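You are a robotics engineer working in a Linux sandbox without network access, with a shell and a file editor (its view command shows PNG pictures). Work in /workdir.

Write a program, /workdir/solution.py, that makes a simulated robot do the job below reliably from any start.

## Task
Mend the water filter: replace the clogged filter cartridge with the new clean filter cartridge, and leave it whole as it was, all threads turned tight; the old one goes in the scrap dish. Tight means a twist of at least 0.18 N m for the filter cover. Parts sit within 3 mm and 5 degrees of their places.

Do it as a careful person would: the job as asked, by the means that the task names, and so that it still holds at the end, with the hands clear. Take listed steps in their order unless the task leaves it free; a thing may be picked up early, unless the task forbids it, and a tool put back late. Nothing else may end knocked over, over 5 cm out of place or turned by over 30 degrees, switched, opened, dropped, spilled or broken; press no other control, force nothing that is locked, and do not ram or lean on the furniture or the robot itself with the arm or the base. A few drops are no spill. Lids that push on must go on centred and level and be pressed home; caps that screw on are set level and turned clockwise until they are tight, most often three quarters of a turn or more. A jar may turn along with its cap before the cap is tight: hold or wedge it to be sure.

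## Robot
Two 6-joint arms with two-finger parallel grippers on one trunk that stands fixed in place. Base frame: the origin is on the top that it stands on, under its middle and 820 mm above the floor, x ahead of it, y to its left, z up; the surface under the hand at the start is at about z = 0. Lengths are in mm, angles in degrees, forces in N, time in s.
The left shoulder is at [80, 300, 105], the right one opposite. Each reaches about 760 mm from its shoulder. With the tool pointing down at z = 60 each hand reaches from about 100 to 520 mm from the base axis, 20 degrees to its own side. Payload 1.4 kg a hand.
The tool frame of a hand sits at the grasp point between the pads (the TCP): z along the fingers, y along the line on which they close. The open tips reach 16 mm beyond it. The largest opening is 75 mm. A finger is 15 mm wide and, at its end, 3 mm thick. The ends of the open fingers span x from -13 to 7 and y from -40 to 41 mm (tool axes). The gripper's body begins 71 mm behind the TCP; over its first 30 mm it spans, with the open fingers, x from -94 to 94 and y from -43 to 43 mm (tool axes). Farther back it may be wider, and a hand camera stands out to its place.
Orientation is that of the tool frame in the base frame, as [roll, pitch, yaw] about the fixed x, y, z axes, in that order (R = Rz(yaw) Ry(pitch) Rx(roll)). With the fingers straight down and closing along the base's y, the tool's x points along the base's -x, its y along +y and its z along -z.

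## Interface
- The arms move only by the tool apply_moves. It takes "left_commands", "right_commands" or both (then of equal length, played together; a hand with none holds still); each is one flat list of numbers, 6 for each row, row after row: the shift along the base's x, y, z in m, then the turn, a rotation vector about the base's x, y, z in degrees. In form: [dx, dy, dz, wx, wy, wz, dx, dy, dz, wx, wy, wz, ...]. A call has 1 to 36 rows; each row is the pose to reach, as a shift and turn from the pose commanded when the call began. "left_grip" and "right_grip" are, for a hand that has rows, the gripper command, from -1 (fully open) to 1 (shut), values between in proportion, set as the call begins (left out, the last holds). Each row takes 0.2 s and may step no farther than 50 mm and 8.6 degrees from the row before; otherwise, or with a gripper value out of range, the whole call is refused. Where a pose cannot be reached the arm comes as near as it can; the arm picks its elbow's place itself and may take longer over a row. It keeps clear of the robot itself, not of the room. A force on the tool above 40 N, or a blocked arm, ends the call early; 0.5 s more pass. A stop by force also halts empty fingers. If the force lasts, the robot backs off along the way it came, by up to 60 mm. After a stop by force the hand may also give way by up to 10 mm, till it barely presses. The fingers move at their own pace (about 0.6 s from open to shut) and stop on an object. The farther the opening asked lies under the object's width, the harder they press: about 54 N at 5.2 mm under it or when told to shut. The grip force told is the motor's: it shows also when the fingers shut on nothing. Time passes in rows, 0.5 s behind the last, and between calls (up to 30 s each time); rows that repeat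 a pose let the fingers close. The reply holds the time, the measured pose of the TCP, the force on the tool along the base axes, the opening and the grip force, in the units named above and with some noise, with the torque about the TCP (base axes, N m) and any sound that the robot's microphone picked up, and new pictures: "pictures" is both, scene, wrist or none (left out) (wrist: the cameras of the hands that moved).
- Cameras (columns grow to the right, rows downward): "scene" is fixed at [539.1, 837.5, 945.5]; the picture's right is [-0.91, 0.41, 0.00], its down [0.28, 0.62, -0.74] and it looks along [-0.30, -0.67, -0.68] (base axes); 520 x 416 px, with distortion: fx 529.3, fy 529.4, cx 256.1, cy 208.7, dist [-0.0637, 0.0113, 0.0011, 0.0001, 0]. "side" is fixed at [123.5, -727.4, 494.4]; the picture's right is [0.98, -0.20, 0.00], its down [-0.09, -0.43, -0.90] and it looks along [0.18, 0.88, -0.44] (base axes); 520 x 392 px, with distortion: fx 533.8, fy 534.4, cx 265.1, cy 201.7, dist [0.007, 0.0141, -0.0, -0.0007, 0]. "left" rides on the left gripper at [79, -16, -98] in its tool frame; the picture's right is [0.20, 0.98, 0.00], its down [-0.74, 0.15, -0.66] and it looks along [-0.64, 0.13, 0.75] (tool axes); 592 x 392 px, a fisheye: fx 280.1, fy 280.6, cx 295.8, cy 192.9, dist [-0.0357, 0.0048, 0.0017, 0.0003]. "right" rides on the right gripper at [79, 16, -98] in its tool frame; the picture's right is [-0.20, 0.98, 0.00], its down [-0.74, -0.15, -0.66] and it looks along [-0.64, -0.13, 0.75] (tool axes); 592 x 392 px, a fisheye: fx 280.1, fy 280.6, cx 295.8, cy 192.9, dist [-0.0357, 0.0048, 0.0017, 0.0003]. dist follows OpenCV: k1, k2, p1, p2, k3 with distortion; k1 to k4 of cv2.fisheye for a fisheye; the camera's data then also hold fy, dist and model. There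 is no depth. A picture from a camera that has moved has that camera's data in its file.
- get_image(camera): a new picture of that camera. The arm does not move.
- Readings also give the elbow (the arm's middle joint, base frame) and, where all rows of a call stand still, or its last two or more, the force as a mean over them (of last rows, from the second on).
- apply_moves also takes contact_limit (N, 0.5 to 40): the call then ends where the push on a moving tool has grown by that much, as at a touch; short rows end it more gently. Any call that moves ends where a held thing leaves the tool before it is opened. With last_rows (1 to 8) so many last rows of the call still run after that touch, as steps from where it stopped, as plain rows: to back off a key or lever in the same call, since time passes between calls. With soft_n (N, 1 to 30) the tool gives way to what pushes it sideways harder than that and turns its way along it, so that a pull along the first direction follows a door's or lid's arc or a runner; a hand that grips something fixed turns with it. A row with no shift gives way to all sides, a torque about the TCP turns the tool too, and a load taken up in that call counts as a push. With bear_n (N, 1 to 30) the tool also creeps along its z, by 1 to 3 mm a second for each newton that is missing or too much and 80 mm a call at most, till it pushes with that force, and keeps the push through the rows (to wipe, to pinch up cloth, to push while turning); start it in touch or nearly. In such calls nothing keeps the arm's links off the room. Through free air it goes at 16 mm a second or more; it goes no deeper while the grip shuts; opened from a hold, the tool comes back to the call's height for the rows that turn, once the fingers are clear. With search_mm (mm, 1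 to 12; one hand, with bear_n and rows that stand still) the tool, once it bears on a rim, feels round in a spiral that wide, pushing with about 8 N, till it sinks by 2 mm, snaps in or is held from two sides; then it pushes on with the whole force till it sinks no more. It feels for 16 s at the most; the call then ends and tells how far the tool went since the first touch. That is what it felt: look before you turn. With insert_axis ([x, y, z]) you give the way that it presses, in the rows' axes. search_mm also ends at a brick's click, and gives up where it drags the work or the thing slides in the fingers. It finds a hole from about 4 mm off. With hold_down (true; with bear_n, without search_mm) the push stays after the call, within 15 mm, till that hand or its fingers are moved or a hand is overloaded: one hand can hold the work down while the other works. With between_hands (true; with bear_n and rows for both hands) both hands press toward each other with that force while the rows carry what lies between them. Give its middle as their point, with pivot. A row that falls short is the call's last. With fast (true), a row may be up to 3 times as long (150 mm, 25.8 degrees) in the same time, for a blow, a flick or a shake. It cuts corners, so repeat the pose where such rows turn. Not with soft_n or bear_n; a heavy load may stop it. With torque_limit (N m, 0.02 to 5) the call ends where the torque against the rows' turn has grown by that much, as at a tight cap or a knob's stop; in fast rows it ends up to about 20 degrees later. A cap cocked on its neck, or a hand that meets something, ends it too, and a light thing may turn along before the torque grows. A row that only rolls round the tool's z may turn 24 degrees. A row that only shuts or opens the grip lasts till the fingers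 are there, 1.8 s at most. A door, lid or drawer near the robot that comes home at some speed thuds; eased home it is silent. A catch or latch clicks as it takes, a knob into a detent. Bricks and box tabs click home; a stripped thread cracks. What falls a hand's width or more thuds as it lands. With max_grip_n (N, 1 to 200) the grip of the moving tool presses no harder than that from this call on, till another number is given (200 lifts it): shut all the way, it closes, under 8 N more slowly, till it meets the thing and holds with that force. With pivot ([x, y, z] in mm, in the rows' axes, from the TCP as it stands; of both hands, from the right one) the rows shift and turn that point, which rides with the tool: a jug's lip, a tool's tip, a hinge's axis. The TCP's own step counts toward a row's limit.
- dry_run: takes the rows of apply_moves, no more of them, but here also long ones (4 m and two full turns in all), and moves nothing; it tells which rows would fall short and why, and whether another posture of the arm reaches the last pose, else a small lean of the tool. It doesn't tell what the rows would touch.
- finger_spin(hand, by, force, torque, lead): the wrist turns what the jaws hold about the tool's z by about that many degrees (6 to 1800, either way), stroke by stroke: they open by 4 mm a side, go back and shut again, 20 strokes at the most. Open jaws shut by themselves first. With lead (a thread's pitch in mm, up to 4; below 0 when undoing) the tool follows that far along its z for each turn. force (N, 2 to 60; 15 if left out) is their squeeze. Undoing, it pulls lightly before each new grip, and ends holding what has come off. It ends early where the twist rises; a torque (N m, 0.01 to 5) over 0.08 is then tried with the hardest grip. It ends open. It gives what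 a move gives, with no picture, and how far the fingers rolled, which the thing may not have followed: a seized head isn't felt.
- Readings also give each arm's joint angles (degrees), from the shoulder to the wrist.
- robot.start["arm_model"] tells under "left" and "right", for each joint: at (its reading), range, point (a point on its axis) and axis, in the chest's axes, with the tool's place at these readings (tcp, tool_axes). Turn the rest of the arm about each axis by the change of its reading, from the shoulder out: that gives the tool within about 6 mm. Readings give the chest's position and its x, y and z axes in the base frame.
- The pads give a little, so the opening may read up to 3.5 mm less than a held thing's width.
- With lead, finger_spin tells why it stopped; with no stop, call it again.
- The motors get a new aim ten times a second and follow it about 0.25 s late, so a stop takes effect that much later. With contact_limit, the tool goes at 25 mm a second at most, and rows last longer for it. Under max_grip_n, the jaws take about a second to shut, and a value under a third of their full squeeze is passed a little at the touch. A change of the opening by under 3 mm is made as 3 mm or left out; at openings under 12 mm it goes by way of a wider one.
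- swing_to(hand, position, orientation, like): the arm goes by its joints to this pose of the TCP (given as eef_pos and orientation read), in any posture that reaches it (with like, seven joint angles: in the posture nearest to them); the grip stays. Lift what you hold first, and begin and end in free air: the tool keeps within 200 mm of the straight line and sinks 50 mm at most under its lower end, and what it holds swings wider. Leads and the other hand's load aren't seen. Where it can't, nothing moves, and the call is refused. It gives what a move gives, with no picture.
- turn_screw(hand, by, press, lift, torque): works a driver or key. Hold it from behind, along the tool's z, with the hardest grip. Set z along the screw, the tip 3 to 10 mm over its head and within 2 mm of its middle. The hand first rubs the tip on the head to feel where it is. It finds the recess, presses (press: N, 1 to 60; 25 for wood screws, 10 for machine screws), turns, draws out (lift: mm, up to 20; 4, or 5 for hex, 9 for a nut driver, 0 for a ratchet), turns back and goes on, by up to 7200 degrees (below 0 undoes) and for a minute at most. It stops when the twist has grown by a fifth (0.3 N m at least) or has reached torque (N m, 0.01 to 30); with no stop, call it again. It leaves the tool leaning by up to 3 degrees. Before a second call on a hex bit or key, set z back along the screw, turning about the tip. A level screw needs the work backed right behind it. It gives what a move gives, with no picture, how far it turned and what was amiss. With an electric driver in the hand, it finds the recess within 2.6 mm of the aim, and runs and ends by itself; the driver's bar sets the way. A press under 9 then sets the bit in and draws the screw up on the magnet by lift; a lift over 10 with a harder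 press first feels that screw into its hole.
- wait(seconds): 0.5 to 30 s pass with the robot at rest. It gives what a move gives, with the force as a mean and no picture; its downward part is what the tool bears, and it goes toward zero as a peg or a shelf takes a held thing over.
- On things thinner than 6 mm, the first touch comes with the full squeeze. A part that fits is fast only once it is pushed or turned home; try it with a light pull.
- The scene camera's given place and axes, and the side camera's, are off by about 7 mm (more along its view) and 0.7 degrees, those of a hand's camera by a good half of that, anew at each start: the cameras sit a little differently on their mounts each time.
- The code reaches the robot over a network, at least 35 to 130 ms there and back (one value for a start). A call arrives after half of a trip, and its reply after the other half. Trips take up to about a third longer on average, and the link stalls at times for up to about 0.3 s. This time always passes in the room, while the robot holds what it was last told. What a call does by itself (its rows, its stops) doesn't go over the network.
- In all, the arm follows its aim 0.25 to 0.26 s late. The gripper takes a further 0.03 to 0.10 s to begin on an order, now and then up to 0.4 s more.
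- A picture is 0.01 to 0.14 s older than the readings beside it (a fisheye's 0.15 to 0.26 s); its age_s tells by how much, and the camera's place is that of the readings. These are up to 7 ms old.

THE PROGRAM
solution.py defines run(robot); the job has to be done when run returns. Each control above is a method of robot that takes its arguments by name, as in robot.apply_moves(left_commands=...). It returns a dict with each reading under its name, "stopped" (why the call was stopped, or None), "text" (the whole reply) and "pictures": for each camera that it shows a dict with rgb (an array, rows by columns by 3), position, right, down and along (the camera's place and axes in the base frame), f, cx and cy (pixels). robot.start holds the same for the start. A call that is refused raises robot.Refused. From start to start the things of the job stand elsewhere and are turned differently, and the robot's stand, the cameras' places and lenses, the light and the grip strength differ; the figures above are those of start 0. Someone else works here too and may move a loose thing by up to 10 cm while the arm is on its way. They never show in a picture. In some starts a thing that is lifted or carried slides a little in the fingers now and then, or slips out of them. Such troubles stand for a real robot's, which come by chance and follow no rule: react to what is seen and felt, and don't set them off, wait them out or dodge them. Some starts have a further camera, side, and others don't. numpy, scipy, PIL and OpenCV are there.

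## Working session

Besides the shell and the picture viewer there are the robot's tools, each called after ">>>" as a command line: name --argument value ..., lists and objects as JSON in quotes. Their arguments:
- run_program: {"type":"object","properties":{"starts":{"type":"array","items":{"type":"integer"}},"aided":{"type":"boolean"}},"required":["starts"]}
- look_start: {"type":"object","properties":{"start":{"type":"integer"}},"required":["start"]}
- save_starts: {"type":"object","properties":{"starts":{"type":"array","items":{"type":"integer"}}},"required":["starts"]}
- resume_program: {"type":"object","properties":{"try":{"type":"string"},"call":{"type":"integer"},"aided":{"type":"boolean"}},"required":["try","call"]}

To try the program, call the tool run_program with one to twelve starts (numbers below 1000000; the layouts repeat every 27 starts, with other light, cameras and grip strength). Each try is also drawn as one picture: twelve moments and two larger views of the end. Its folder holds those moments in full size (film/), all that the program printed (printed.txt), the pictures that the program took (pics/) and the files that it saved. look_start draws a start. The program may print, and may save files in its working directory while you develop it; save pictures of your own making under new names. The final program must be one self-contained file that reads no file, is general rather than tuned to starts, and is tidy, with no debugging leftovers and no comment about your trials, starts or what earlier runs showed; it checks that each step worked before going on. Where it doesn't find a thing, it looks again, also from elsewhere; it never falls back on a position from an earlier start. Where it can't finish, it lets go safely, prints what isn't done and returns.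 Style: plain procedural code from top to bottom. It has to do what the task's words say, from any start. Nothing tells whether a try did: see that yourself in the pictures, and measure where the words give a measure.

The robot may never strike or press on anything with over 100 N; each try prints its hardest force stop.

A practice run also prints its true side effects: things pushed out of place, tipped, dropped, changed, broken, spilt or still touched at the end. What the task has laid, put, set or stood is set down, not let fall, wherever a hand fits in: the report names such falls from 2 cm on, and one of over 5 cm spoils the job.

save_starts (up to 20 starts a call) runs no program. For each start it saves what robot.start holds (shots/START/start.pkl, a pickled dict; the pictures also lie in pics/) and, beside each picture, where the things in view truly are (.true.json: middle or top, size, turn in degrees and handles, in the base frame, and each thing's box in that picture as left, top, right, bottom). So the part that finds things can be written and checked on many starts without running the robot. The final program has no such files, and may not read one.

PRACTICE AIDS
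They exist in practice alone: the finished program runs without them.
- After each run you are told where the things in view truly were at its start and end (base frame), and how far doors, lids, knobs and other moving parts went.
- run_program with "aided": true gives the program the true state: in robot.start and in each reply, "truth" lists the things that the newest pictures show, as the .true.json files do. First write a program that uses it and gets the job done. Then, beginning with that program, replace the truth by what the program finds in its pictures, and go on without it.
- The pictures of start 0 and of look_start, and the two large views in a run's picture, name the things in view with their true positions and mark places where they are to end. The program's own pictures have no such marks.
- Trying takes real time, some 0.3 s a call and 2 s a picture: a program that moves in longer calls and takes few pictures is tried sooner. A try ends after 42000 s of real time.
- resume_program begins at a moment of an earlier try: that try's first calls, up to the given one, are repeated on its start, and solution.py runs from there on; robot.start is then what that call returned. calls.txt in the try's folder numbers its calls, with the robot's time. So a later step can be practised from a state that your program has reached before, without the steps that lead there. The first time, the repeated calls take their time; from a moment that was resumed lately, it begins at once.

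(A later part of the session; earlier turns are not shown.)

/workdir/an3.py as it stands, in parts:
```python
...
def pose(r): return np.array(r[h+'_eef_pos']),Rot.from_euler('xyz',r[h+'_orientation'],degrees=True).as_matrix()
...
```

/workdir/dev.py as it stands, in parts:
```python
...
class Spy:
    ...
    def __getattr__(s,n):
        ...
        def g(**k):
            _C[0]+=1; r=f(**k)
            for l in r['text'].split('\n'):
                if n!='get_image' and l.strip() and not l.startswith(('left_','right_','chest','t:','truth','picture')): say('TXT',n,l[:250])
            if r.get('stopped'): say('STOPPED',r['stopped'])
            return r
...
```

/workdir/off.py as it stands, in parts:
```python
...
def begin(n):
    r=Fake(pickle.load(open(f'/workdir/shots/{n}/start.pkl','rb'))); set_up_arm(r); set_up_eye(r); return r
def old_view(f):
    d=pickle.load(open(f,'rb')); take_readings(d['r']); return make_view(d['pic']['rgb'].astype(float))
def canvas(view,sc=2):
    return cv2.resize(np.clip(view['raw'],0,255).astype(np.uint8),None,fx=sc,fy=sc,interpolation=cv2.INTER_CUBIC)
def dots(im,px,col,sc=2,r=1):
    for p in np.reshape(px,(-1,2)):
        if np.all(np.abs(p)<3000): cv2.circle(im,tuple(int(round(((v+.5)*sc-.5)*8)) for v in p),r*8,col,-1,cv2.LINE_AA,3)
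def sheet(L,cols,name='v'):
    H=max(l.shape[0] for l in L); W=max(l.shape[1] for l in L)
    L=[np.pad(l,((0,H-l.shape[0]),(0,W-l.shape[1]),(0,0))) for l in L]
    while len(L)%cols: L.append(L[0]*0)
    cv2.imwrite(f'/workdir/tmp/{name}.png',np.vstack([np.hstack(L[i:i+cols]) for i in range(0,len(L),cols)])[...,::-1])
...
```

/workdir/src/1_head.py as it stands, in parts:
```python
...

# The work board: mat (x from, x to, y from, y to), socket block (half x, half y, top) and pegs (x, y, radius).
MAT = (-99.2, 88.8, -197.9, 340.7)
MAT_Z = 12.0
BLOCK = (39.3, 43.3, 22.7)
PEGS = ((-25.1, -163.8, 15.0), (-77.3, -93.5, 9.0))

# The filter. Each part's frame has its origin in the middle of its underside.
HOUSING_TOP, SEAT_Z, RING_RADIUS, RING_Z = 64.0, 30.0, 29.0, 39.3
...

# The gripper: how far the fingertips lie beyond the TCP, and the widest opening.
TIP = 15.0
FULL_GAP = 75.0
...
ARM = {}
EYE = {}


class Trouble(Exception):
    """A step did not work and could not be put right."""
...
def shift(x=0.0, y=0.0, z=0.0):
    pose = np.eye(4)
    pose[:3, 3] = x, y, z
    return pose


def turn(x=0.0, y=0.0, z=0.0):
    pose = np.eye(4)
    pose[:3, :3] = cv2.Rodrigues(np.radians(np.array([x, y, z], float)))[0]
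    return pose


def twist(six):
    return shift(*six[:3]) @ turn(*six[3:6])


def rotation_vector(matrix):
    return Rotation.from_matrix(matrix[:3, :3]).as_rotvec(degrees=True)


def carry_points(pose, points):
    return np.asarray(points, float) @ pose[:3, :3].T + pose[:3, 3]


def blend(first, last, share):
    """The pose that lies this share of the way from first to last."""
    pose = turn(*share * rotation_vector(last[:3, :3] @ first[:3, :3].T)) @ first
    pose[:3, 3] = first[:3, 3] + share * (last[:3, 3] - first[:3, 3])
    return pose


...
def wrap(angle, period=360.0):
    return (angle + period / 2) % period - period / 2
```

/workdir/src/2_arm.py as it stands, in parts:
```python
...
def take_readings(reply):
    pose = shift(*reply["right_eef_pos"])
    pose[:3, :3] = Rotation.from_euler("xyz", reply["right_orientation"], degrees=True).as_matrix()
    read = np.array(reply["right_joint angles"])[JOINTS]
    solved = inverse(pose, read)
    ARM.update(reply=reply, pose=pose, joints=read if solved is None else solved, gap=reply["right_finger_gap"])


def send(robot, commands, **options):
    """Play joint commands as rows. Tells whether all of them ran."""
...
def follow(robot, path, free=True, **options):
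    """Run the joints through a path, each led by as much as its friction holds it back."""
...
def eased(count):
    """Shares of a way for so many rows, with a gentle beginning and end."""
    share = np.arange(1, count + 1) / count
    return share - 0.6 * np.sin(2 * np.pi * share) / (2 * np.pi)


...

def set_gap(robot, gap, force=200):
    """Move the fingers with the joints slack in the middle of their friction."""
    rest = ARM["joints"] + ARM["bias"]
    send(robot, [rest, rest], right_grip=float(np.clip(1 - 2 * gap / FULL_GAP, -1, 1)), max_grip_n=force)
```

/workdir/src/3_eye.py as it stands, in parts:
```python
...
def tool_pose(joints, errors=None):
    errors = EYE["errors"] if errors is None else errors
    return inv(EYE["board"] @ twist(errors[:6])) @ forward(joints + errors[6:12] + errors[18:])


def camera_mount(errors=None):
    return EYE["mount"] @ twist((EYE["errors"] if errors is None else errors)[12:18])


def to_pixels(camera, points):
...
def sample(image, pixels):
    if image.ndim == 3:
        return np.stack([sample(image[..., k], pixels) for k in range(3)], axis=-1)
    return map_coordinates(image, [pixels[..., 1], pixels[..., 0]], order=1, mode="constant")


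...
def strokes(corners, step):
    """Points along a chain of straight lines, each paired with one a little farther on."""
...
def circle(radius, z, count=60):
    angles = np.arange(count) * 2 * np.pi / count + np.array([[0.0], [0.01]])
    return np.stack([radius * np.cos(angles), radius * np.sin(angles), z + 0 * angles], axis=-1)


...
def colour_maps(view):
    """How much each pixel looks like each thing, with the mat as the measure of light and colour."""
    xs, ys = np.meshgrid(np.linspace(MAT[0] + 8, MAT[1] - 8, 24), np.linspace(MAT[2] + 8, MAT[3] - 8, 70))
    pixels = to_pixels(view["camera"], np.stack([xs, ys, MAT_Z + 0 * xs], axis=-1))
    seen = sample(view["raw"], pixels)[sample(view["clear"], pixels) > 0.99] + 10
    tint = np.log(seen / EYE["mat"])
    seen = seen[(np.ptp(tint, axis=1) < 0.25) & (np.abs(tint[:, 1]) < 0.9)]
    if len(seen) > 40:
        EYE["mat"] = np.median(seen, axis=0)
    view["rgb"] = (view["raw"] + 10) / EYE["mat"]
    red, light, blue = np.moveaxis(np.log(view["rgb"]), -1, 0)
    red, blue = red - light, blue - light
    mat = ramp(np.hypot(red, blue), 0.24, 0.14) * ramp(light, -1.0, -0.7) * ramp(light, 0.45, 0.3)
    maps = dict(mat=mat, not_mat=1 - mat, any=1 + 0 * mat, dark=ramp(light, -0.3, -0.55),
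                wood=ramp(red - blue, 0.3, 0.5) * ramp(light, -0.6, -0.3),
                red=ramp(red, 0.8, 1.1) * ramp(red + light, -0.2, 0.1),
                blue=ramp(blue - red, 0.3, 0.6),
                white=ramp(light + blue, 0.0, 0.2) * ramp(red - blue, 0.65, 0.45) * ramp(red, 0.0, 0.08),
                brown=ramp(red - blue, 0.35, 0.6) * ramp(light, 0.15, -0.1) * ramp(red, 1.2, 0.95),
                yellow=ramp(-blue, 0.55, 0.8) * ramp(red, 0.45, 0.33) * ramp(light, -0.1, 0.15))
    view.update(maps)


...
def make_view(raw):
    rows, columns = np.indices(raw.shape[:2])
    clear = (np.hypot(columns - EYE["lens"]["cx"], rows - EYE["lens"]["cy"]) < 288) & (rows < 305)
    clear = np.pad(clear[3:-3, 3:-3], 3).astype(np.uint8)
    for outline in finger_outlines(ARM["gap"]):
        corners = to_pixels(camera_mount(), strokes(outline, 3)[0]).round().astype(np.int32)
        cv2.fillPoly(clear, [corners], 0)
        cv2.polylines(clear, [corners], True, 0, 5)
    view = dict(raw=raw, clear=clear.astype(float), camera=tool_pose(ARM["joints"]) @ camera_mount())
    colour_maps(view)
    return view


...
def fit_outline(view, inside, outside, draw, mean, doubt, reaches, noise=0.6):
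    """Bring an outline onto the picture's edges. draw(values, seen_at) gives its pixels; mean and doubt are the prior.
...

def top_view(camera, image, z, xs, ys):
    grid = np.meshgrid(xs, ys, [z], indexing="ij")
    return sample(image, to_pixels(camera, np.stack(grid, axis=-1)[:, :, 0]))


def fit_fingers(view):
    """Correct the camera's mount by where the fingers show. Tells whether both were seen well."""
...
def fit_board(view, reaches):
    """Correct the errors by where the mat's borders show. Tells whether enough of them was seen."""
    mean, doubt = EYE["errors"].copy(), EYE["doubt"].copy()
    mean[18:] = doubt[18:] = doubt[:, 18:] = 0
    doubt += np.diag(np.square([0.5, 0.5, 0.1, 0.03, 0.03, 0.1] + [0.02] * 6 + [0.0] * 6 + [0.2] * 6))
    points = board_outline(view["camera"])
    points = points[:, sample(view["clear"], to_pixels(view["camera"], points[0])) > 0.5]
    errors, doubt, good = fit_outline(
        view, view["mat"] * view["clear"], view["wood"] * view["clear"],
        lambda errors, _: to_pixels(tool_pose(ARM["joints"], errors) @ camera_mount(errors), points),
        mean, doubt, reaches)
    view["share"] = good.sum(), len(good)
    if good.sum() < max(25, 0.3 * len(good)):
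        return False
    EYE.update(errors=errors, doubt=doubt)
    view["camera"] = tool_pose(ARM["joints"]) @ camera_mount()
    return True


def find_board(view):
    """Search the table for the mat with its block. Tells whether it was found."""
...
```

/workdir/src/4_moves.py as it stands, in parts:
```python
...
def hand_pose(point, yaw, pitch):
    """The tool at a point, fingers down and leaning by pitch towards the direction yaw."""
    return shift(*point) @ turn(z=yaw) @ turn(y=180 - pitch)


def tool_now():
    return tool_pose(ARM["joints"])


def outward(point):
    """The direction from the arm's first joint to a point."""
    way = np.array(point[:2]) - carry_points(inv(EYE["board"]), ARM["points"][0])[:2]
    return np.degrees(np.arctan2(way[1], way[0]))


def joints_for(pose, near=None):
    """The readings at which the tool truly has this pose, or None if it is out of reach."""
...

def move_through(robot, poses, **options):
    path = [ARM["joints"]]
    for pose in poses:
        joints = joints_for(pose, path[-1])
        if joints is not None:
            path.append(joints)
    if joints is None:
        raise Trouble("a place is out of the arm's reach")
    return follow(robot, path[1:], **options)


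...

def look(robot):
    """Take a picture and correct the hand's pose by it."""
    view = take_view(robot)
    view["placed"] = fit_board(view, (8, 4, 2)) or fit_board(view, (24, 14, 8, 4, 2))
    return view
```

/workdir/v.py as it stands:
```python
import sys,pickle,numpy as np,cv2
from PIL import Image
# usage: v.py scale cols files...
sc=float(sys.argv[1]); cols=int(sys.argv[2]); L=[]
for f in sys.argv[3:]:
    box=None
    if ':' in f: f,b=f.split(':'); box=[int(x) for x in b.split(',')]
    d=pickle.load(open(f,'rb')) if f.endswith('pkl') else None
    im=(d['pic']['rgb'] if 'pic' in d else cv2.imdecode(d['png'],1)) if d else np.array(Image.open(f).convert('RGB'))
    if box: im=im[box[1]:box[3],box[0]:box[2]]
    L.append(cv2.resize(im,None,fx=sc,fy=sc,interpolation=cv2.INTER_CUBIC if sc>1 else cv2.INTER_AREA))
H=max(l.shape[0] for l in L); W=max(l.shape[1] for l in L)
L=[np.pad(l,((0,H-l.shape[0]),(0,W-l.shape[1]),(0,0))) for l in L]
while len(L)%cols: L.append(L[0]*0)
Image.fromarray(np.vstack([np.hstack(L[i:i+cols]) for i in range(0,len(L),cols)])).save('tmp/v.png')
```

```bash
cd /workdir; for d in runs/013* runs/014* runs/015*; do echo $d; grep -v view $d/log.txt | cut -c1-200; done
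```

```text
runs/013_start12
[0 c1] TXT apply_moves right joints allow a turn about the tool's z of: [120.0, -120.0]
[2 c2] TXT apply_moves right joints allow a turn about the tool's z of: [120.0, -140.0]
[4 c3] TXT apply_moves right joints allow a turn about the tool's z of: [120.0, -140.0]
[6 c4] TXT apply_moves right joints allow a turn about the tool's z of: [110.0, -140.0]
[8 c5] TXT apply_moves right joints allow a turn about the tool's z of: [120.0, -140.0]
[10 c6] TXT apply_moves right joints allow a turn about the tool's z of: [110.0, -140.0]
[12 c6] [0.44 0.51 1.05 1.02 0.76 0.89] [-0.06 -0.04 -0.26 -0.01 -0.12 -0.01]
[13 c8] board True 0.54731125 (np.int64(161), 263) [167.08 184.06 186.87] fingers True [-0.32  0.28 -0.05  0.74 -0.84  0.22 -0.01  1.42  7.93 -0.12  0.47 -0.  ]
[13 c9] TXT apply_moves right joints allow a turn about the tool's z of: [120.0, -130.0]
[16 c11] True (np.int64(131), 280) fingers True [ 0.07  0.4  -0.05  0.94 -0.39  1.88  0.19  1.34  7.93 -0.15  0.38  0.  ] [-3.69 -1.95 -0.88]
[16 c12] TXT apply_moves right joints allow a turn about the tool's z of: [150.0, -100.0]
[20 c14] True (np.int64(116), 242) fingers True [ 0.26  0.28  0.01  1.02 -0.11  2.44 -0.03  1.71  7.93  0.03  0.47 -0.04] [-1.84 -0.11  1.54]
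[20 c15] TXT apply_moves right joints allow a turn about the tool's z of: [70.0, -180.0]
[25 c17] True (np.int64(163), 225) fingers False [ 0.34  0.31 -0.    0.99 -0.14  2.49  0.11  1.76  7.94  0.05  0.41 -0.04] [-2.03  0.6   2.01]
[25 c18] TXT apply_moves right joints allow a turn about the tool's z of: [120.0, -120.0]
[29 c20] True (np.int64(108), 239) fingers True [ 0.36  0.21  0.09  0.99 -0.06  2.57  0.07  1.92  7.93  0.13  0.43 -0.07] [ 2.7  -0.38 -2.56]
[29 c21] TXT apply_moves right joints allow a turn about the tool's z of: [180.0, -70.0]
[33 c23] True (np.int64(96), 214) fingers True [ 0.32  0.32  0.02  0.96 -0.1   2.44  0.02  1.87  7.93  0.11  0.45 -0.08] [ 0.35 -0.22 -1.08]
[33 c24] TXT apply_moves right joints allow a turn about the tool's z of: [120.0, -120.0]
[36 c26] True (np.int64(91), 155) fingers False [ 0.31  0.37  0.02  0.97 -0.18  2.44  0.    1.83  7.93  0.09  0.46 -0.08] [-0.13 -0.38  1.38]
[36 c27] TXT apply_moves right joints allow a turn about the tool's z of: [120.0, -120.0]
[39 c28] TXT apply_moves right joints allow a turn about the tool's z of: [120.0, -120.0]
[40 c29] TXT apply_moves right joints allow a turn about the tool's z of: [120.0, -120.0]
[43 c32] TXT apply_moves right joints allow a turn about the tool's z of: [120.0, -120.0]
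[44 c32] press 3 tool [-28.3  120.14  27.55] lean 0.2586160774755418 F [1.3, 2.0, 8.5] [ 0.55  1.69  0.93 -1.31 -0.54  0.2 ]
[46 c34] [-28.26 119.44  27.83]
[46 c35] TXT apply_moves right joints allow a turn about the tool's z of: [120.0, -120.0]
[47 c35] press 6 tool [-28.15 119.44  27.73] lean 0.12306058626638863 F [1.6, 1.6, 8.2] [ 0.54  1.78  1.48 -2.12 -0.16 -0.01]
[47 c36] TXT apply_moves right joints allow a turn about the tool's z of: [120.0, -120.0]
[49 c36] press 9 tool [-28.36 119.64  27.63] lean 0.12379595928577102 F [2.1, 3.7, 12.1] [ 0.51  1.87  1.98 -2.72 -0.5  -0.14]
[50 c38] [-28.3  119.47  27.77]
[50 c39] TXT apply_moves right joints allow a turn about the tool's z of: [120.0, -120.0]
[51 c39] press 12 tool [-28.4  119.37  27.64] lean 0.357743483667577 F [2.9, 3.0, 13.4] [ 0.53  2.37  1.87 -2.84 -0.39  0.01]
[51 c40] TXT apply_moves right joints allow a turn about the tool's z of: [120.0, -120.0]
[53 c40] press 15 tool [-28.3  119.27  27.45] lean 0.3577123309277161 F [3.1, 2.6, 12.0] [ 0.55  2.52  2.27 -3.39 -0.37  0.01]
[53 c41] TXT apply_moves right joints allow a turn about the tool's z of: [120.0, -120.0]
runs/013_start21
[0 c1] TXT apply_moves right joints allow a turn about the tool's z of: [120.0, -120.0]
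[2 c2] TXT apply_moves right joints allow a turn about the tool's z of: [120.0, -140.0]
[5 c3] TXT apply_moves right joints allow a turn about the tool's z of: [120.0, -140.0]
[6 c4] TXT apply_moves right joints allow a turn about the tool's z of: [110.0, -140.0]
[8 c5] TXT apply_moves right joints allow a turn about the tool's z of: [120.0, -140.0]
[10 c6] TXT apply_moves right joints allow a turn about the tool's z of: [110.0, -140.0]
[12 c6] [0.34 0.69 0.91 1.11 0.8  0.82] [-0.09  0.11 -0.24 -0.07 -0.08 -0.12]
[13 c8] board True 0.7394198 (np.int64(187), 321) [145.61 158.03 149.49] fingers True [ 0.14 -0.8  -0.02 -0.97  0.72 -0.11 -0.24 -1.87 -0.29  0.09  0.24 -0.36]
[13 c9] TXT apply_moves right joints allow a turn about the tool's z of: [140.0, -110.0]
[17 c11] True (np.int64(156), 284) fingers True [-0.19 -0.17 -0.36 -1.45  0.55 -1.36 -0.68 -1.87 -0.38  0.1   0.41 -0.38] [ 3.09 -0.41 -1.23]
[17 c12] TXT apply_moves right joints allow a turn about the tool's z of: [160.0, -80.0]
[20 c14] True (np.int64(139), 247) fingers True [-0.35  0.42 -0.73 -1.91  0.43 -1.97 -0.43 -1.56 -0.38  0.23  0.31 -0.39] [ 1.24 -0.46 -1.07]
[20 c15] TXT apply_moves right joints allow a turn about the tool's z of: [70.0, -180.0]
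[26 c17] True (np.int64(172), 245) fingers False [-0.38 -0.18 -0.3  -1.46  0.31 -2.27  0.04 -1.97 -0.31  0.05  0.14 -0.35] [-3.04 -0.6   1.95]
[26 c18] TXT apply_moves right joints allow a turn about the tool's z of: [120.0, -120.0]
[30 c20] True (np.int64(123), 252) fingers True [-0.43 -0.22 -0.25 -1.43  0.31 -2.57 -0.27 -1.95 -0.35  0.05  0.26 -0.37] [ 3.52 -0.08 -1.43]
[30 c21] TXT apply_moves right joints allow a turn about the tool's z of: [180.0, -70.0]
[35 c23] True (np.int64(159), 252) fingers True [-0.47 -0.1  -0.33 -1.46  0.29 -2.75 -0.39 -1.96 -0.37  0.05  0.3  -0.39] [-0.73  1.66 -1.13]
[35 c24] TXT apply_moves right joints allow a turn about the tool's z of: [130.0, -110.0]
[39 c26] True (np.int64(92), 165) fingers True [-0.55 -0.1  -0.3  -1.41  0.24 -3.12 -0.71 -1.94 -0.4   0.06  0.43 -0.41] [1.85 1.31 0.75]
[39 c27] TXT apply_moves right joints allow a turn about the tool's z of: [120.0, -120.0]
[41 c28] TXT apply_moves right joints allow a turn about the tool's z of: [120.0, -120.0]
[42 c29] TXT apply_moves right joints allow a turn about the tool's z of: [120.0, -120.0]
[45 c32] TXT apply_moves right joints allow a turn about the tool's z of: [120.0, -120.0]
[47 c32] press 3 tool [-29.21 120.76  27.98] lean 0.2814229154343613 F [2.0, 1.9, 6.6] [ 0.21  1.43  1.19 -1.66 -0.88  0.11]
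[48 c34] [-28.82 119.63  28.5 ]
[48 c35] TXT apply_moves right joints allow a turn about the tool's z of: [120.0, -120.0]
[50 c35] press 6 tool [-28.92 119.62  28.4 ] lean 0.2890003287102091 F [2.2, 0.4, 7.8] [ 0.29  1.65  1.61 -2.44 -1.03  0.26]
[50 c36] TXT apply_moves right joints allow a turn about the tool's z of: [120.0, -120.0]
[52 c36] press 9 tool [-28.93 119.72  28.3 ] lean 0.2888715105294753 F [2.7, 0.9, 10.5] [ 0.27  1.79  2.05 -3.03 -1.03  0.21]
[53 c38] [-28.85 119.66  28.44]
[53 c39] TXT apply_moves right joints allow a turn about the tool's z of: [120.0, -120.0]
[55 c39] press 12 tool [-28.95 119.65  28.34] lean 0.30840551613935796 F [3.1, 1.6, 12.0] [ 0.26  1.96  2.49 -3.65 -1.06  0.23]
[55 c40] TXT apply_moves right joints allow a turn about the tool's z of: [120.0, -120.0]
[56 c40] press 15 tool [-29.03 119.44  28.35] lean 0.35280100562321143 F [2.7, 1.3, 13.8] [ 0.25  2.29  2.68 -4.07 -1.06  0.21]
[56 c41] TXT apply_moves right joints allow a turn about the tool's z of: [120.0, -120.0]
runs/013_start4
[0 c1] TXT apply_moves right joints allow a turn about the tool's z of: [120.0, -120.0]
[2 c2] TXT apply_moves right joints allow a turn about the tool's z of: [120.0, -140.0]
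[5 c3] TXT apply_moves right joints allow a turn about the tool's z of: [120.0, -140.0]
[7 c4] TXT apply_moves right joints allow a turn about the tool's z of: [110.0, -140.0]
[8 c5] TXT apply_moves right joints allow a turn about the tool's z of: [120.0, -140.0]
[10 c6] TXT apply_moves right joints allow a turn about the tool's z of: [110.0, -140.0]
[12 c6] [0.44 0.47 1.1  1.02 0.99 0.87] [ 0.05  0.11 -0.16 -0.15 -0.06 -0.01]
[13 c8] board True 0.70949644 (np.int64(176), 348) [161.02 168.27 159.19] fingers True [-0.15 -0.96  0.11 -0.89 -0.97  0.16 -0.58 -1.21 -0.08  0.11  0.24 -0.03]
[13 c9] TXT apply_moves right joints allow a turn about the tool's z of: [130.0, -110.0]
[18 c11] True (np.int64(111), 283) fingers True [-0.71 -0.25 -0.26 -1.17 -0.98 -1.48 -1.53 -1.04 -0.22  0.26  0.59 -0.03] [ 5.25 -1.08  0.25]
[18 c12] TXT apply_moves right joints allow a turn about the tool's z of: [160.0, -90.0]
[22 c14] True (np.int64(109), 246) fingers True [-0.79 -0.07 -0.37 -1.23 -1.   -1.73 -1.79 -0.91 -0.23  0.32  0.68 -0.06] [-0.04  1.53  0.43]
[22 c15] TXT apply_moves right joints allow a turn about the tool's z of: [60.0, -180.0]
[28 c17] True (np.int64(184), 243) fingers True [-0.8  -0.19 -0.24 -0.95 -1.08 -1.76 -1.48 -1.22 -0.21  0.19  0.56 -0.02] [-2.1   0.87  1.21]
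[28 c18] TXT apply_moves right joints allow a turn about the tool's z of: [120.0, -120.0]
[32 c20] True (np.int64(108), 256) fingers True [-0.83 -0.09 -0.3  -0.95 -1.07 -1.86 -1.53 -1.2  -0.21  0.2   0.58 -0.02] [ 2.91 -0.56 -6.33]
[32 c21] TXT apply_moves right joints allow a turn about the tool's z of: [170.0, -70.0]
[37 c23] True (np.int64(123), 250) fingers True [-0.88  0.08 -0.43 -0.97 -1.14 -2.09 -1.45 -1.28 -0.21  0.17  0.55 -0.02] [ 1.74  1.68 -0.08]
[37 c24] TXT apply_moves right joints allow a turn about the tool's z of: [130.0, -110.0]
[40 c26] True (np.int64(90), 168) fingers False [-0.91  0.11 -0.43 -0.95 -1.22 -2.17 -1.52 -1.32 -0.21  0.15  0.57 -0.02] [-0.37 -3.32 -0.25]
[40 c27] TXT apply_moves right joints allow a turn about the tool's z of: [120.0, -120.0]
[43 c28] TXT apply_moves right joints allow a turn about the tool's z of: [120.0, -120.0]
[44 c29] TXT apply_moves right joints allow a turn about the tool's z of: [120.0, -120.0]
[47 c32] TXT apply_moves right joints allow a turn about the tool's z of: [120.0, -120.0]
[49 c32] press 3 tool [-29.39 119.59  27.95] lean 0.2179908861426739 F [1.7, 3.1, 5.9] [ 0.31  1.49  0.71 -1.16  0.17 -0.8 ]
[50 c34] [-30.04 118.99  28.15]
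[50 c35] TXT apply_moves right joints allow a turn about the tool's z of: [120.0, -120.0]
[52 c35] press 6 tool [-30.32 119.12  27.97] lean 0.16705824302380723 F [1.8, 4.8, 9.8] [ 0.19  2.25  0.86 -1.62 -0.3  -0.04]
[52 c36] TXT apply_moves right joints allow a turn about the tool's z of: [120.0, -120.0]
[54 c36] press 9 tool [-30.22 119.04  27.8 ] lean 0.3704168121651285 F [2.4, 5.0, 11.5] [ 0.17  2.56  0.95 -1.82  0.03 -0.33]
[55 c38] [-30.1  118.76  28.15]
[55 c39] TXT apply_moves right joints allow a turn about the tool's z of: [120.0, -120.0]
[56 c39] press 12 tool [-30.59 118.99  27.94] lean 0.36604809439608116 F [0.8, 1.3, 10.3] [ 0.16  2.62  1.56 -2.49 -0.38  0.15]
[56 c40] TXT apply_moves right joints allow a turn about the tool's z of: [120.0, -120.0]
[58 c40] press 15 tool [-30.38 118.81  27.89] lean 0.6662012052195996 F [2.0, 5.3, 13.7] [ 0.14  3.14  1.3  -2.45  0.07  0.08]
runs/014*
runs/015*grep: runs/014*/log.txt: No such file or directory
grep: runs/015*/log.txt: No such file or directory
```

```bash
cd /workdir && sed -i 's/^TIP = 15.0/TIP = 16.0/' src/1_head.py && sed -i "s/'truth','picture'))/'truth','picture','right joints allow'))/" dev.py && cat > t2.py <<'EOF'
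from off import *
begin(0)
for r in (380,420,460,500,540,580,620,660):
    out=[]
    for p in (8,12,15,20,25,30,35,40,50,60):
        zs=[z for z in range(20,300,5) if joints_for(hand_pose((60+r*.7071,-300+r*.7071,z),45,p)) is not None]
        out.append(f'{p}:{max(zs) if zs else 0}')
    print(r,*out)
for p in (0,6,12,16,20):
    Q=np.array([joints_for(hand_pose((300,-89,120),41+a,p)) for a in range(-60,61,10)]); print(p,np.ptp(Q,axis=0))
EOF
python3 t2.py; python3 v.py 0.8 3 runs/013_start4/w00[0-5].pkl
```

```text
380 8:165 12:185 15:205 20:230 25:255 30:285 35:295 40:295 50:295 60:295
420 8:135 12:160 15:180 20:210 25:240 30:265 35:295 40:295 50:295 60:295
460 8:95 12:125 15:145 20:180 25:210 30:240 35:270 40:295 50:295 60:295
500 8:20 12:65 15:90 20:130 25:170 30:200 35:230 40:260 50:295 60:295
540 8:0 12:0 15:0 20:55 25:105 30:145 35:185 40:220 50:280 60:295
580 8:0 12:0 15:0 20:0 25:0 30:70 35:120 40:160 50:235 60:295
620 8:0 12:0 15:0 20:0 25:0 30:0 35:0 40:85 50:180 60:255
660 8:0 12:0 15:0 20:0 25:0 30:0 35:0 40:0 50:95 60:190
0 [ 12.74   4.61   6.09   1.48   0.   107.26]
6 [  7.86   2.03   2.46   2.24   9.95 111.84]
12 [  2.6    0.69   1.07   6.14  20.47 116.27]
16 [  1.1    2.61   3.4    8.85  27.78 119.14]
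20 [  4.93   4.61   5.71  11.66  35.31 121.96]
```

View /workdir/tmp/v.png

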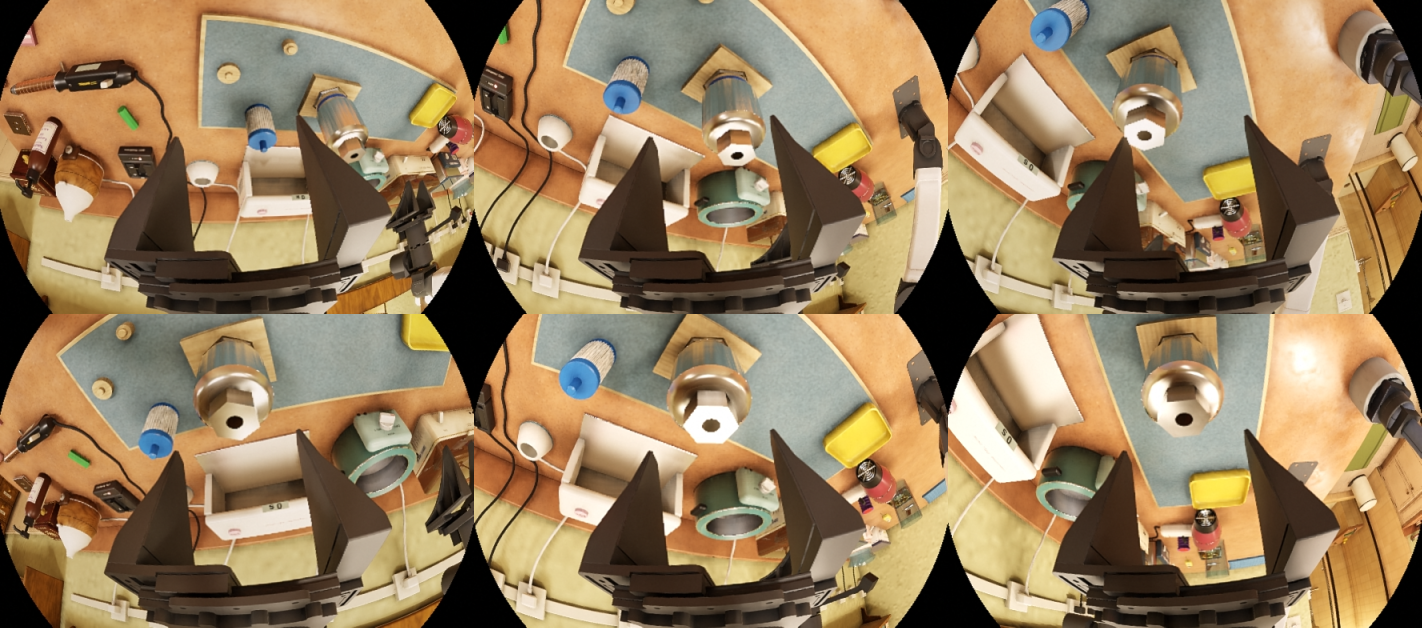

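```bash
cd /workdir && python3 - <<'EOF'
s=open('src/1_head.py').read()
a=s.index('# The filter. Each'); b=s.index('# The gripper')
s=s[:a]+'''DISH_HALF, DISH_FLOOR, DISH_TOP = 55.0, 16.0, 32.0

# The filter: heights on its axis, the thread, and the cover's knob.
HOUSING_RADIUS, HOUSING_TOP, RING_Z = 29.0, 64.0, 41.0
SEAT_Z, SHUT_Z, THREAD_PITCH, THREAD_LENGTH = 30.0, 49.0, 3.0, 9.0
KNOB_HEIGHT, KNOB_HOLE = 18.0, 5.0

# The parts, each with its origin in the middle of its underside. The camera goes by a band of one colour at the part's
# rim, given by its lower and upper height. The fingers take it with their tips at the height tips, over depth.
CARTRIDGE = dict(radius=21.0, height=76.0, band=(52.5, 60.0), hollow=0.0, width=42.0, tips=42.0, depth=18.0, force=30)
PARTS = {
    "cover": dict(radius=32.0, height=78.0, band=(52.0, 56.0), hollow=0.0, colour="not_mat", width=32.0, tips=62.5,
                  depth=14.0, force=200, pitch=12),
    "gasket": dict(radius=12.5, height=5.0, band=(0.0, 5.0), hollow=6.5, colour="red", width=25.0, tips=0.0, depth=4.0,
                   force=5, pitch=6),
    "strainer": dict(radius=21.0, height=9.0, band=(0.0, 9.0), hollow=18.0, colour="white", width=42.0, tips=2.0,
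                     depth=6.0, force=15, pitch=6),
    "old cartridge": dict(CARTRIDGE, colour="brown", pitch=35),
    "new cartridge": dict(CARTRIDGE, colour="blue", pitch=6),
}

'''+s[b:]
s=s.replace('PEGS = ((-25.1, -163.8, 15.0), (-77.3, -93.5, 9.0))\n\n','PEGS = ((-25.1, -163.8, 15.0, 29.0), (-77.3, -93.5, 9.0, 29.0))\n').replace('pegs (x, y, radius).','pegs (x, y, radius, top).').replace('EYE = {}\n','EYE = {}\nWORK = {}\n')
open('src/1_head.py','w').write(s)
s=open('src/3_eye.py').read()
s=s.replace('''    angles = np.arange(count) * 2 * np.pi / count + np.array([[0.0], [0.01]])''','''    angles = -np.arange(count) * 2 * np.pi / count - np.array([[0.0], [0.01]])''')
s=s.replace('''def top_view(camera, image, z, xs, ys):''','''def top_view(camera, image, z, xs, ys):''')
open('src/3_eye.py','w').write(s)

s=open('src/2_arm.py').read()
a=s.index('def set_gap')
s=s[:a]+'''def set_gap(robot, gap, force=200):
    """Move the fingers, with the joints slack in the middle of their friction, and wait till they stand."""
    rest = ARM["joints"] + ARM["bias"]
    send(robot, [rest] * 3, right_grip=float(np.clip(1 - 2 * gap / FULL_GAP, -1, 1)), max_grip_n=force)
    for _ in range(8):
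        before = ARM["gap"]
        if abs(before - gap) < 1:
            break
        take_readings(robot.wait(seconds=0.5))
        if abs(ARM["gap"] - before) < 0.3:
            break


'''
open('src/2_arm.py','w').write(s)

s=open('src/4_moves.py').read()
a=s.index('def move_through'); b=s.index('def look(')
s=s[:a]+'''def leaning_reach(pose, near):
    """Like joints_for, but the tool leans outward as far as it must to get there."""
    place, yaw = shift(*pose[:3, 3]), outward(pose[:3, 3])
    for lean in range(26):
        joints = joints_for(place @ turn(z=yaw) @ turn(y=-lean) @ turn(z=-yaw) @ inv(place) @ pose, near)
        if joints is not None:
            return joints
    raise Trouble("a place is out of the arm's reach")


def move(robot, pose, step=14.0, **options):
    """Go straight to a pose, about step mm a row. Tells whether the move ran to its end."""
    first, path = tool_now(), [ARM["joints"]]
    angle = norm(rotation_vector(inv(first) @ pose))
    for share in eased(int(max(4, norm(pose[:3, 3] - first[:3, 3]) / step, 3 * angle / step)) + 1):
        path.append(leaning_reach(blend(first, pose, share), path[-1]))
    return follow(robot, path[1:], **options)


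def nudge(robot, point, goal):
    """Bring a point of the tool over a goal with two wrist joints. They stick, so each try begins from behind."""
    wrist, back = [3, 4], np.array([0, 0, 0, 1.2, 1.2, 0])
    lead = ARM.setdefault("lead", np.zeros(6))
    for attempt in range(8):
        joints = ARM["joints"].copy()
        now, *tried = [carry_points(tool_pose(joints + step), point)[:2] for step in np.eye(7, 6, -1)[[0, 4, 5]]]
        if norm(goal - now) < 0.25 + 0.04 * attempt:
            return
        joints[wrist] += np.linalg.solve((np.array(tried) - now).T, goal - now)
        behind = joints + ARM["bias"] - (back > 0) * ARM["band"] - back
        ahead = joints + ARM["bias"] + (back > 0) * ARM["band"] + lead
        send(robot, [behind] * 2 + [behind + share * (ahead - behind) for share in (0.25, 0.5, 0.75, 1.0)])
        lead[wrist] += 0.4 * (joints - ARM["joints"])[wrist]


def sink(robot, depth):
    """Lower the tool with the shoulder alone, so that the other joints stay put. Tells how far it went."""
    joints, z = ARM["joints"].copy(), tool_now()[2, 3]
    shoulder = np.eye(6)[1]
    angle = depth / (z - tool_pose(joints + shoulder)[2, 3])
    rest = joints + ARM["bias"]
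    send(robot, [rest + shoulder * (np.sign(depth) * ARM["band"] + share * angle)
                 for share in eased(int(abs(depth) / 3) + 3)])
    return z - tool_now()[2, 3]


'''+s[b:]
open('src/4_moves.py','w').write(s)
EOF
cat > src/5_parts.py <<'EOF'
# ---------------------------------------------------------------- finding the parts

def part_outline(name, eye):
    """The edges of a part that show from a place, both in the part's frame."""
    part = PARTS[name]
    if name != "cover":
        points = circle(part["radius"], part["band"][1])
        facing = (points[0, :, :2] * (eye[:2] - points[0, :, :2])).sum(axis=1) > 0
        points[:, facing, 2] = part["band"][0]
        return points
    top = circle(part["width"] / np.sqrt(3), part["height"], 6)[0]
    edges = [circle(KNOB_HOLE, part["height"], 24)]
    for first, last in zip(top, np.roll(top, -1, axis=0)):
        middle, down = (first + last)[:2] / 2, [0, 0, -KNOB_HEIGHT]
        facing = middle @ (eye[:2] - middle) > 0.15 * norm(middle) * norm(eye[:2] - middle)
        edges.append(strokes([first, last, last + down, first + down, first] if facing else [first, last], 2.5))
    return np.concatenate(edges, axis=1)


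def fit_part(view, name, pose, spread, frame=None, reaches=(8, 5, 3, 2)):
    """Fit a part that may be off by spread, three shifts and three turns in a frame. Gives its pose and how well it fits."""
    frame = shift(*pose[:3, 3]) if frame is None else frame

    def placed(values):
        return frame @ twist(values) @ inv(frame) @ pose

    def draw(values, seen_at):
        outline = part_outline(name, carry_points(inv(placed(seen_at)), view["camera"][:3, 3]))
        return to_pixels(view["camera"], carry_points(placed(values), outline))

    colour = view[PARTS[name]["colour"]]
    inside, outside = (view["clear"], view["clear"]) if name == "cover" else (colour * view["clear"], 1 - colour)
    values, _, good = fit_outline(view, inside, outside, draw, np.zeros(6), np.diag(np.square(spread) + 1e-6), reaches)
    shown = (sample(view["clear"], draw(values, values)[0]) > 0.5).sum()
    return placed(values), good.sum() / max(shown, 0.5 * len(good))


def knob_guess(view, pose):
    """The cover's pose near a given one at which its knob's edges lie on the most contrast."""
    contrast = cv2.morphologyEx(view["rgb"].astype(np.float32), cv2.MORPH_GRADIENT, np.ones((2, 2), np.uint8))
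    contrast = cv2.GaussianBlur(np.sqrt(np.minimum(norm(contrast, axis=2), 0.5)), (0, 0), 1.0) * view["clear"]
    steps = np.stack(np.meshgrid(np.arange(-8.0, 9), np.arange(-8.0, 9), [0.0]), axis=-1).reshape(-1, 1, 3)
    best = (-1.0, pose)
    for yaw in range(-30, 30, 5):
        turned = pose @ turn(z=yaw)
        outline = part_outline("cover", carry_points(inv(turned), view["camera"][:3, 3]))[0]
        scores = sample(contrast, to_pixels(view["camera"], carry_points(turned, outline) + steps) + 0.5).mean(axis=1)
        if scores.max() > best[0]:
            best = scores.max(), shift(*steps[scores.argmax(), 0]) @ turned
    return best[1]


def matches(view, colour, z, inside, outside, near, within):
    """Places on a level where a colour fills the pattern inside and not the one outside, the likeliest first."""
    half = len(inside) // 2
    steps = 2.0 * np.arange(-within // 2 - half, within // 2 + half + 1)
    table = top_view(view["camera"], (2 * view[colour] - 1) * view["open"], z, near[0] + steps, near[1] + steps)
    pattern = (inside / inside.sum() - outside / outside.sum()) / 2
    scores = cv2.matchTemplate(table.astype(np.float32), pattern.astype(np.float32), cv2.TM_CCORR)
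    found = []
    for _ in range(4):
        row, column = np.unravel_index(scores.argmax(), scores.shape)
        if scores[row, column] > 0.3:
            found.append((scores[row, column], near[0] + steps[row + half], near[1] + steps[column + half]))
        scores[max(row - 8, 0):row + 9, max(column - 8, 0):column + 9] = -1
    return found


def spot_part(view, name, pose, within):
    """Seek a part that stands upright at the height of pose, up to within mm from it. Gives its pose or None."""
    part = PARTS[name]
    half = int(part["radius"] / 2) + 6
    radius = 2 * np.hypot(*np.mgrid[-half:half + 1, -half:half + 1])
    inside = (radius >= part["hollow"]) & (radius <= part["radius"])
    outside = (radius > part["radius"] + 3) & (radius < part["radius"] + 10)
    best = (0.5, None)
    for _, x, y in matches(view, part["colour"], pose[2, 3] + part["band"][1], inside, outside, pose[:2, 3], within):
        guess = shift(x, y, pose[2, 3])
        if name == "cover":
            fitted, share = fit_part(view, name, knob_guess(view, guess), [2, 2, 0, 0, 0, 5], reaches=(4, 3, 2))
        else:
            fitted, share = fit_part(view, name, guess, [4, 4, 0, 0, 0, 0])
        if share > best[0]:
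            best = share, fitted
    return best[1]


def spot_dish(view):
    """Seek the dish. Gives its middle or None."""
    half = int(DISH_HALF / 2) + 10
    square = 2 * np.abs(np.mgrid[-half:half + 1, -half:half + 1]).max(axis=0)
    found = matches(view, "yellow", (MAT_Z + DISH_TOP) / 2, square < DISH_HALF, square > DISH_HALF + 4,
                    (0.0, MAT[3] - 100), 200)
    return np.array(found[0][1:]) if found else None


EOF
python3 - <<'EOF'
s=open('/workdir/src/3_eye.py').read()
s=s.replace('''    view = dict(raw=raw, clear=clear.astype(float), camera=tool_pose(ARM["joints"]) @ camera_mount())
''','''    unhidden = clear.copy()
    if WORK.get("held"):
        part = PARTS[WORK["held"]]
        rims = np.vstack([circle(part["radius"] + 3, z)[0] for z in (-2, part["band"][1] + 4)])
        corners = to_pixels(camera_mount(), carry_points(WORK["in hand"], rims)).round().astype(np.int32)
        cv2.fillConvexPoly(unhidden, cv2.convexHull(corners), 0)
    view = dict(raw=raw, clear=clear.astype(float), open=unhidden.astype(float),
                camera=tool_pose(ARM["joints"]) @ camera_mount())
''')
s=s.replace('''[sample(view["clear"], pixels) > 0.99]''','''[sample(view["open"], pixels) > 0.99]''')
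s=s.replace('''points = points[:, sample(view["clear"], to_pixels(view["camera"], points[0])) > 0.5]''','''points = points[:, sample(view["open"], to_pixels(view["camera"], points[0])) > 0.5]''')
s=s.replace('''view["mat"] * view["clear"], view["wood"] * view["clear"],''','''view["mat"] * view["open"], view["wood"] * view["open"],''')
open('/workdir/src/3_eye.py','w').write(s)
EOF
cat >> off.py <<'EOF'
def crop(v,name,pose,sc=3,half=55,txt=''):
    im=canvas(v,sc); o=part_outline(name,carry_points(inv(pose),v['camera'][:3,3]))[0]; px=to_pixels(v['camera'],carry_points(pose,o)); dots(im,px,(0,255,0),sc)
    c=((px.max(0)+px.min(0))/2*sc).astype(int); h=int(half*sc); im=np.pad(im,((2*h,2*h),(2*h,2*h),(0,0)))[c[1]+h:c[1]+3*h,c[0]+h:c[0]+3*h].copy()
    cv2.putText(im,txt,(2,14),0,0.5,(255,0,255),1); return im
EOF
cat > t1.py <<'EOF'
from off import *
begin(0)
F=sorted(glob.glob('runs/009_start0/v*.pkl'))
v=old_view(F[0]); find_board(v); fit_fingers(v)
for f in F: v=old_view(f); fit_board(v,(8,4,2))
ims=[]
for k,f in enumerate(F):
    v=old_view(f); ok=fit_board(v,(8,4,2)); out=[]
    for name,z,near,w in (('gasket',99,(0,0),10),('strainer',90,(0,0),10),('new cartridge',12,(0,0),200),('cover',12,(0,0),200)):
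        p=spot_part(v,name,shift(*near,z),w)
        if p is None: out.append('      -        '); continue
        _,sh=fit_part(v,name,p,[1,1,0,0,0,1],reaches=(2,))
        out.append(f'{p[0,3]:6.1f}{p[1,3]:7.1f} {sh:.1f}'+(f' {wrap(rotation_vector(p)[2],60):.0f}' if name=='cover' else ''))
        if k in(0,3,10,19): ims.append(crop(v,name,p,2.5,50,str(k)))
    print(k,*out,spot_dish(v),sep='|')
sheet(ims,5)
EOF
time python3 t1.py
```

```text
0|  -0.5   -0.7 1.0|  -0.6   -0.7 1.0|  50.2 -108.6 0.9| -12.0  115.3 0.8 -3|[-40.  278.7]
1|  -0.8   -0.6 1.0|  -1.0   -0.3 0.8|  49.2 -108.2 0.7| -12.3  115.3 0.6 -2|None
2|  -0.4    0.7 1.0|  -0.7    1.1 0.7|  50.3 -107.0 0.9| -12.0   23.3 0.5 3|None
3|  -0.6   -0.6 0.8|  -0.8   -0.4 0.7|  49.8 -108.7 1.0| -12.0  115.1 0.9 -3|[-42.  284.7]
4|  -0.7   -0.8 0.7|  -0.8   -0.7 0.7|  50.0 -108.4 0.8|      -        |None
5|  -0.7   -1.0 0.7|      -        |      -        | -12.3  114.3 0.8 -4|[-46.  286.7]
6|  -0.6   -0.8 0.7|  -0.6   -0.5 0.6|      -        | -12.1  114.4 0.9 -4|[-50.  282.7]
7|  -0.5   -0.9 0.9|  -0.6   -0.8 0.7|      -        |  -8.2    6.4 0.5 -21|[-44.  288.7]
8|  -0.9   -0.7 0.9|  -0.7   -0.4 0.7|  49.7 -108.5 1.0|      -        |[-44.  284.7]
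9|  -0.5   -0.6 0.6|  -0.8   -0.6 0.7|  49.7 -108.7 0.8|      -        |[-42.  286.7]
10|  -0.9   -1.1 0.7|  -0.6   -0.3 0.6|  49.7 -108.7 1.0| -12.1  114.8 0.9 -3|[-42.  286.7]
11|  -1.1   -0.5 0.6|  -0.9   -0.3 0.8|  48.8 -107.5 0.9| -12.3  114.7 0.9 -3|[-44.  288.7]
12|      -        |  -1.1   -0.4 0.7|  50.0 -108.9 0.8| -12.0  114.8 0.9 -3|None
13|      -        |      -        |  50.2 -108.2 0.8|      -        |None
14|      -        |      -        |  50.1 -109.1 0.6|      -        |None
15|      -        |      -        |  50.0 -109.1 0.9|      -        |[-40.  286.7]
16|      -        |      -        |  49.4 -109.4 0.9|      -        |[-36.  280.7]
17|      -        |      -        |      -        |      -        |None
18|      -        |      -        |      -        |      -        |[-40.  286.7]
19|      -        |      -        |  49.8 -109.0 0.9|      -        |None
20|      -        |      -        |  49.4 -108.7 0.9| -11.6  114.7 0.9 -3|[-36.  276.7]
21|  -1.0   -1.1 0.8|  -1.1   -1.0 0.9|  48.9 -107.9 1.0| -12.4  114.2 0.9 -3|[-42.  284.7]
22|      -        |      -        |      -        | -12.6  113.7 0.8 -3|[-40.  280.7]
23|      -        |      -        |      -        |      -        |[-38.  282.7]
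24|  -0.7   -0.7 1.0|  -0.9   -0.7 1.0|  50.2 -108.5 0.9| -12.2  115.2 0.8 -3|[-40.  278.7]
real	0m11.078s
user	0m11.041s
sys	0m0.152s
```

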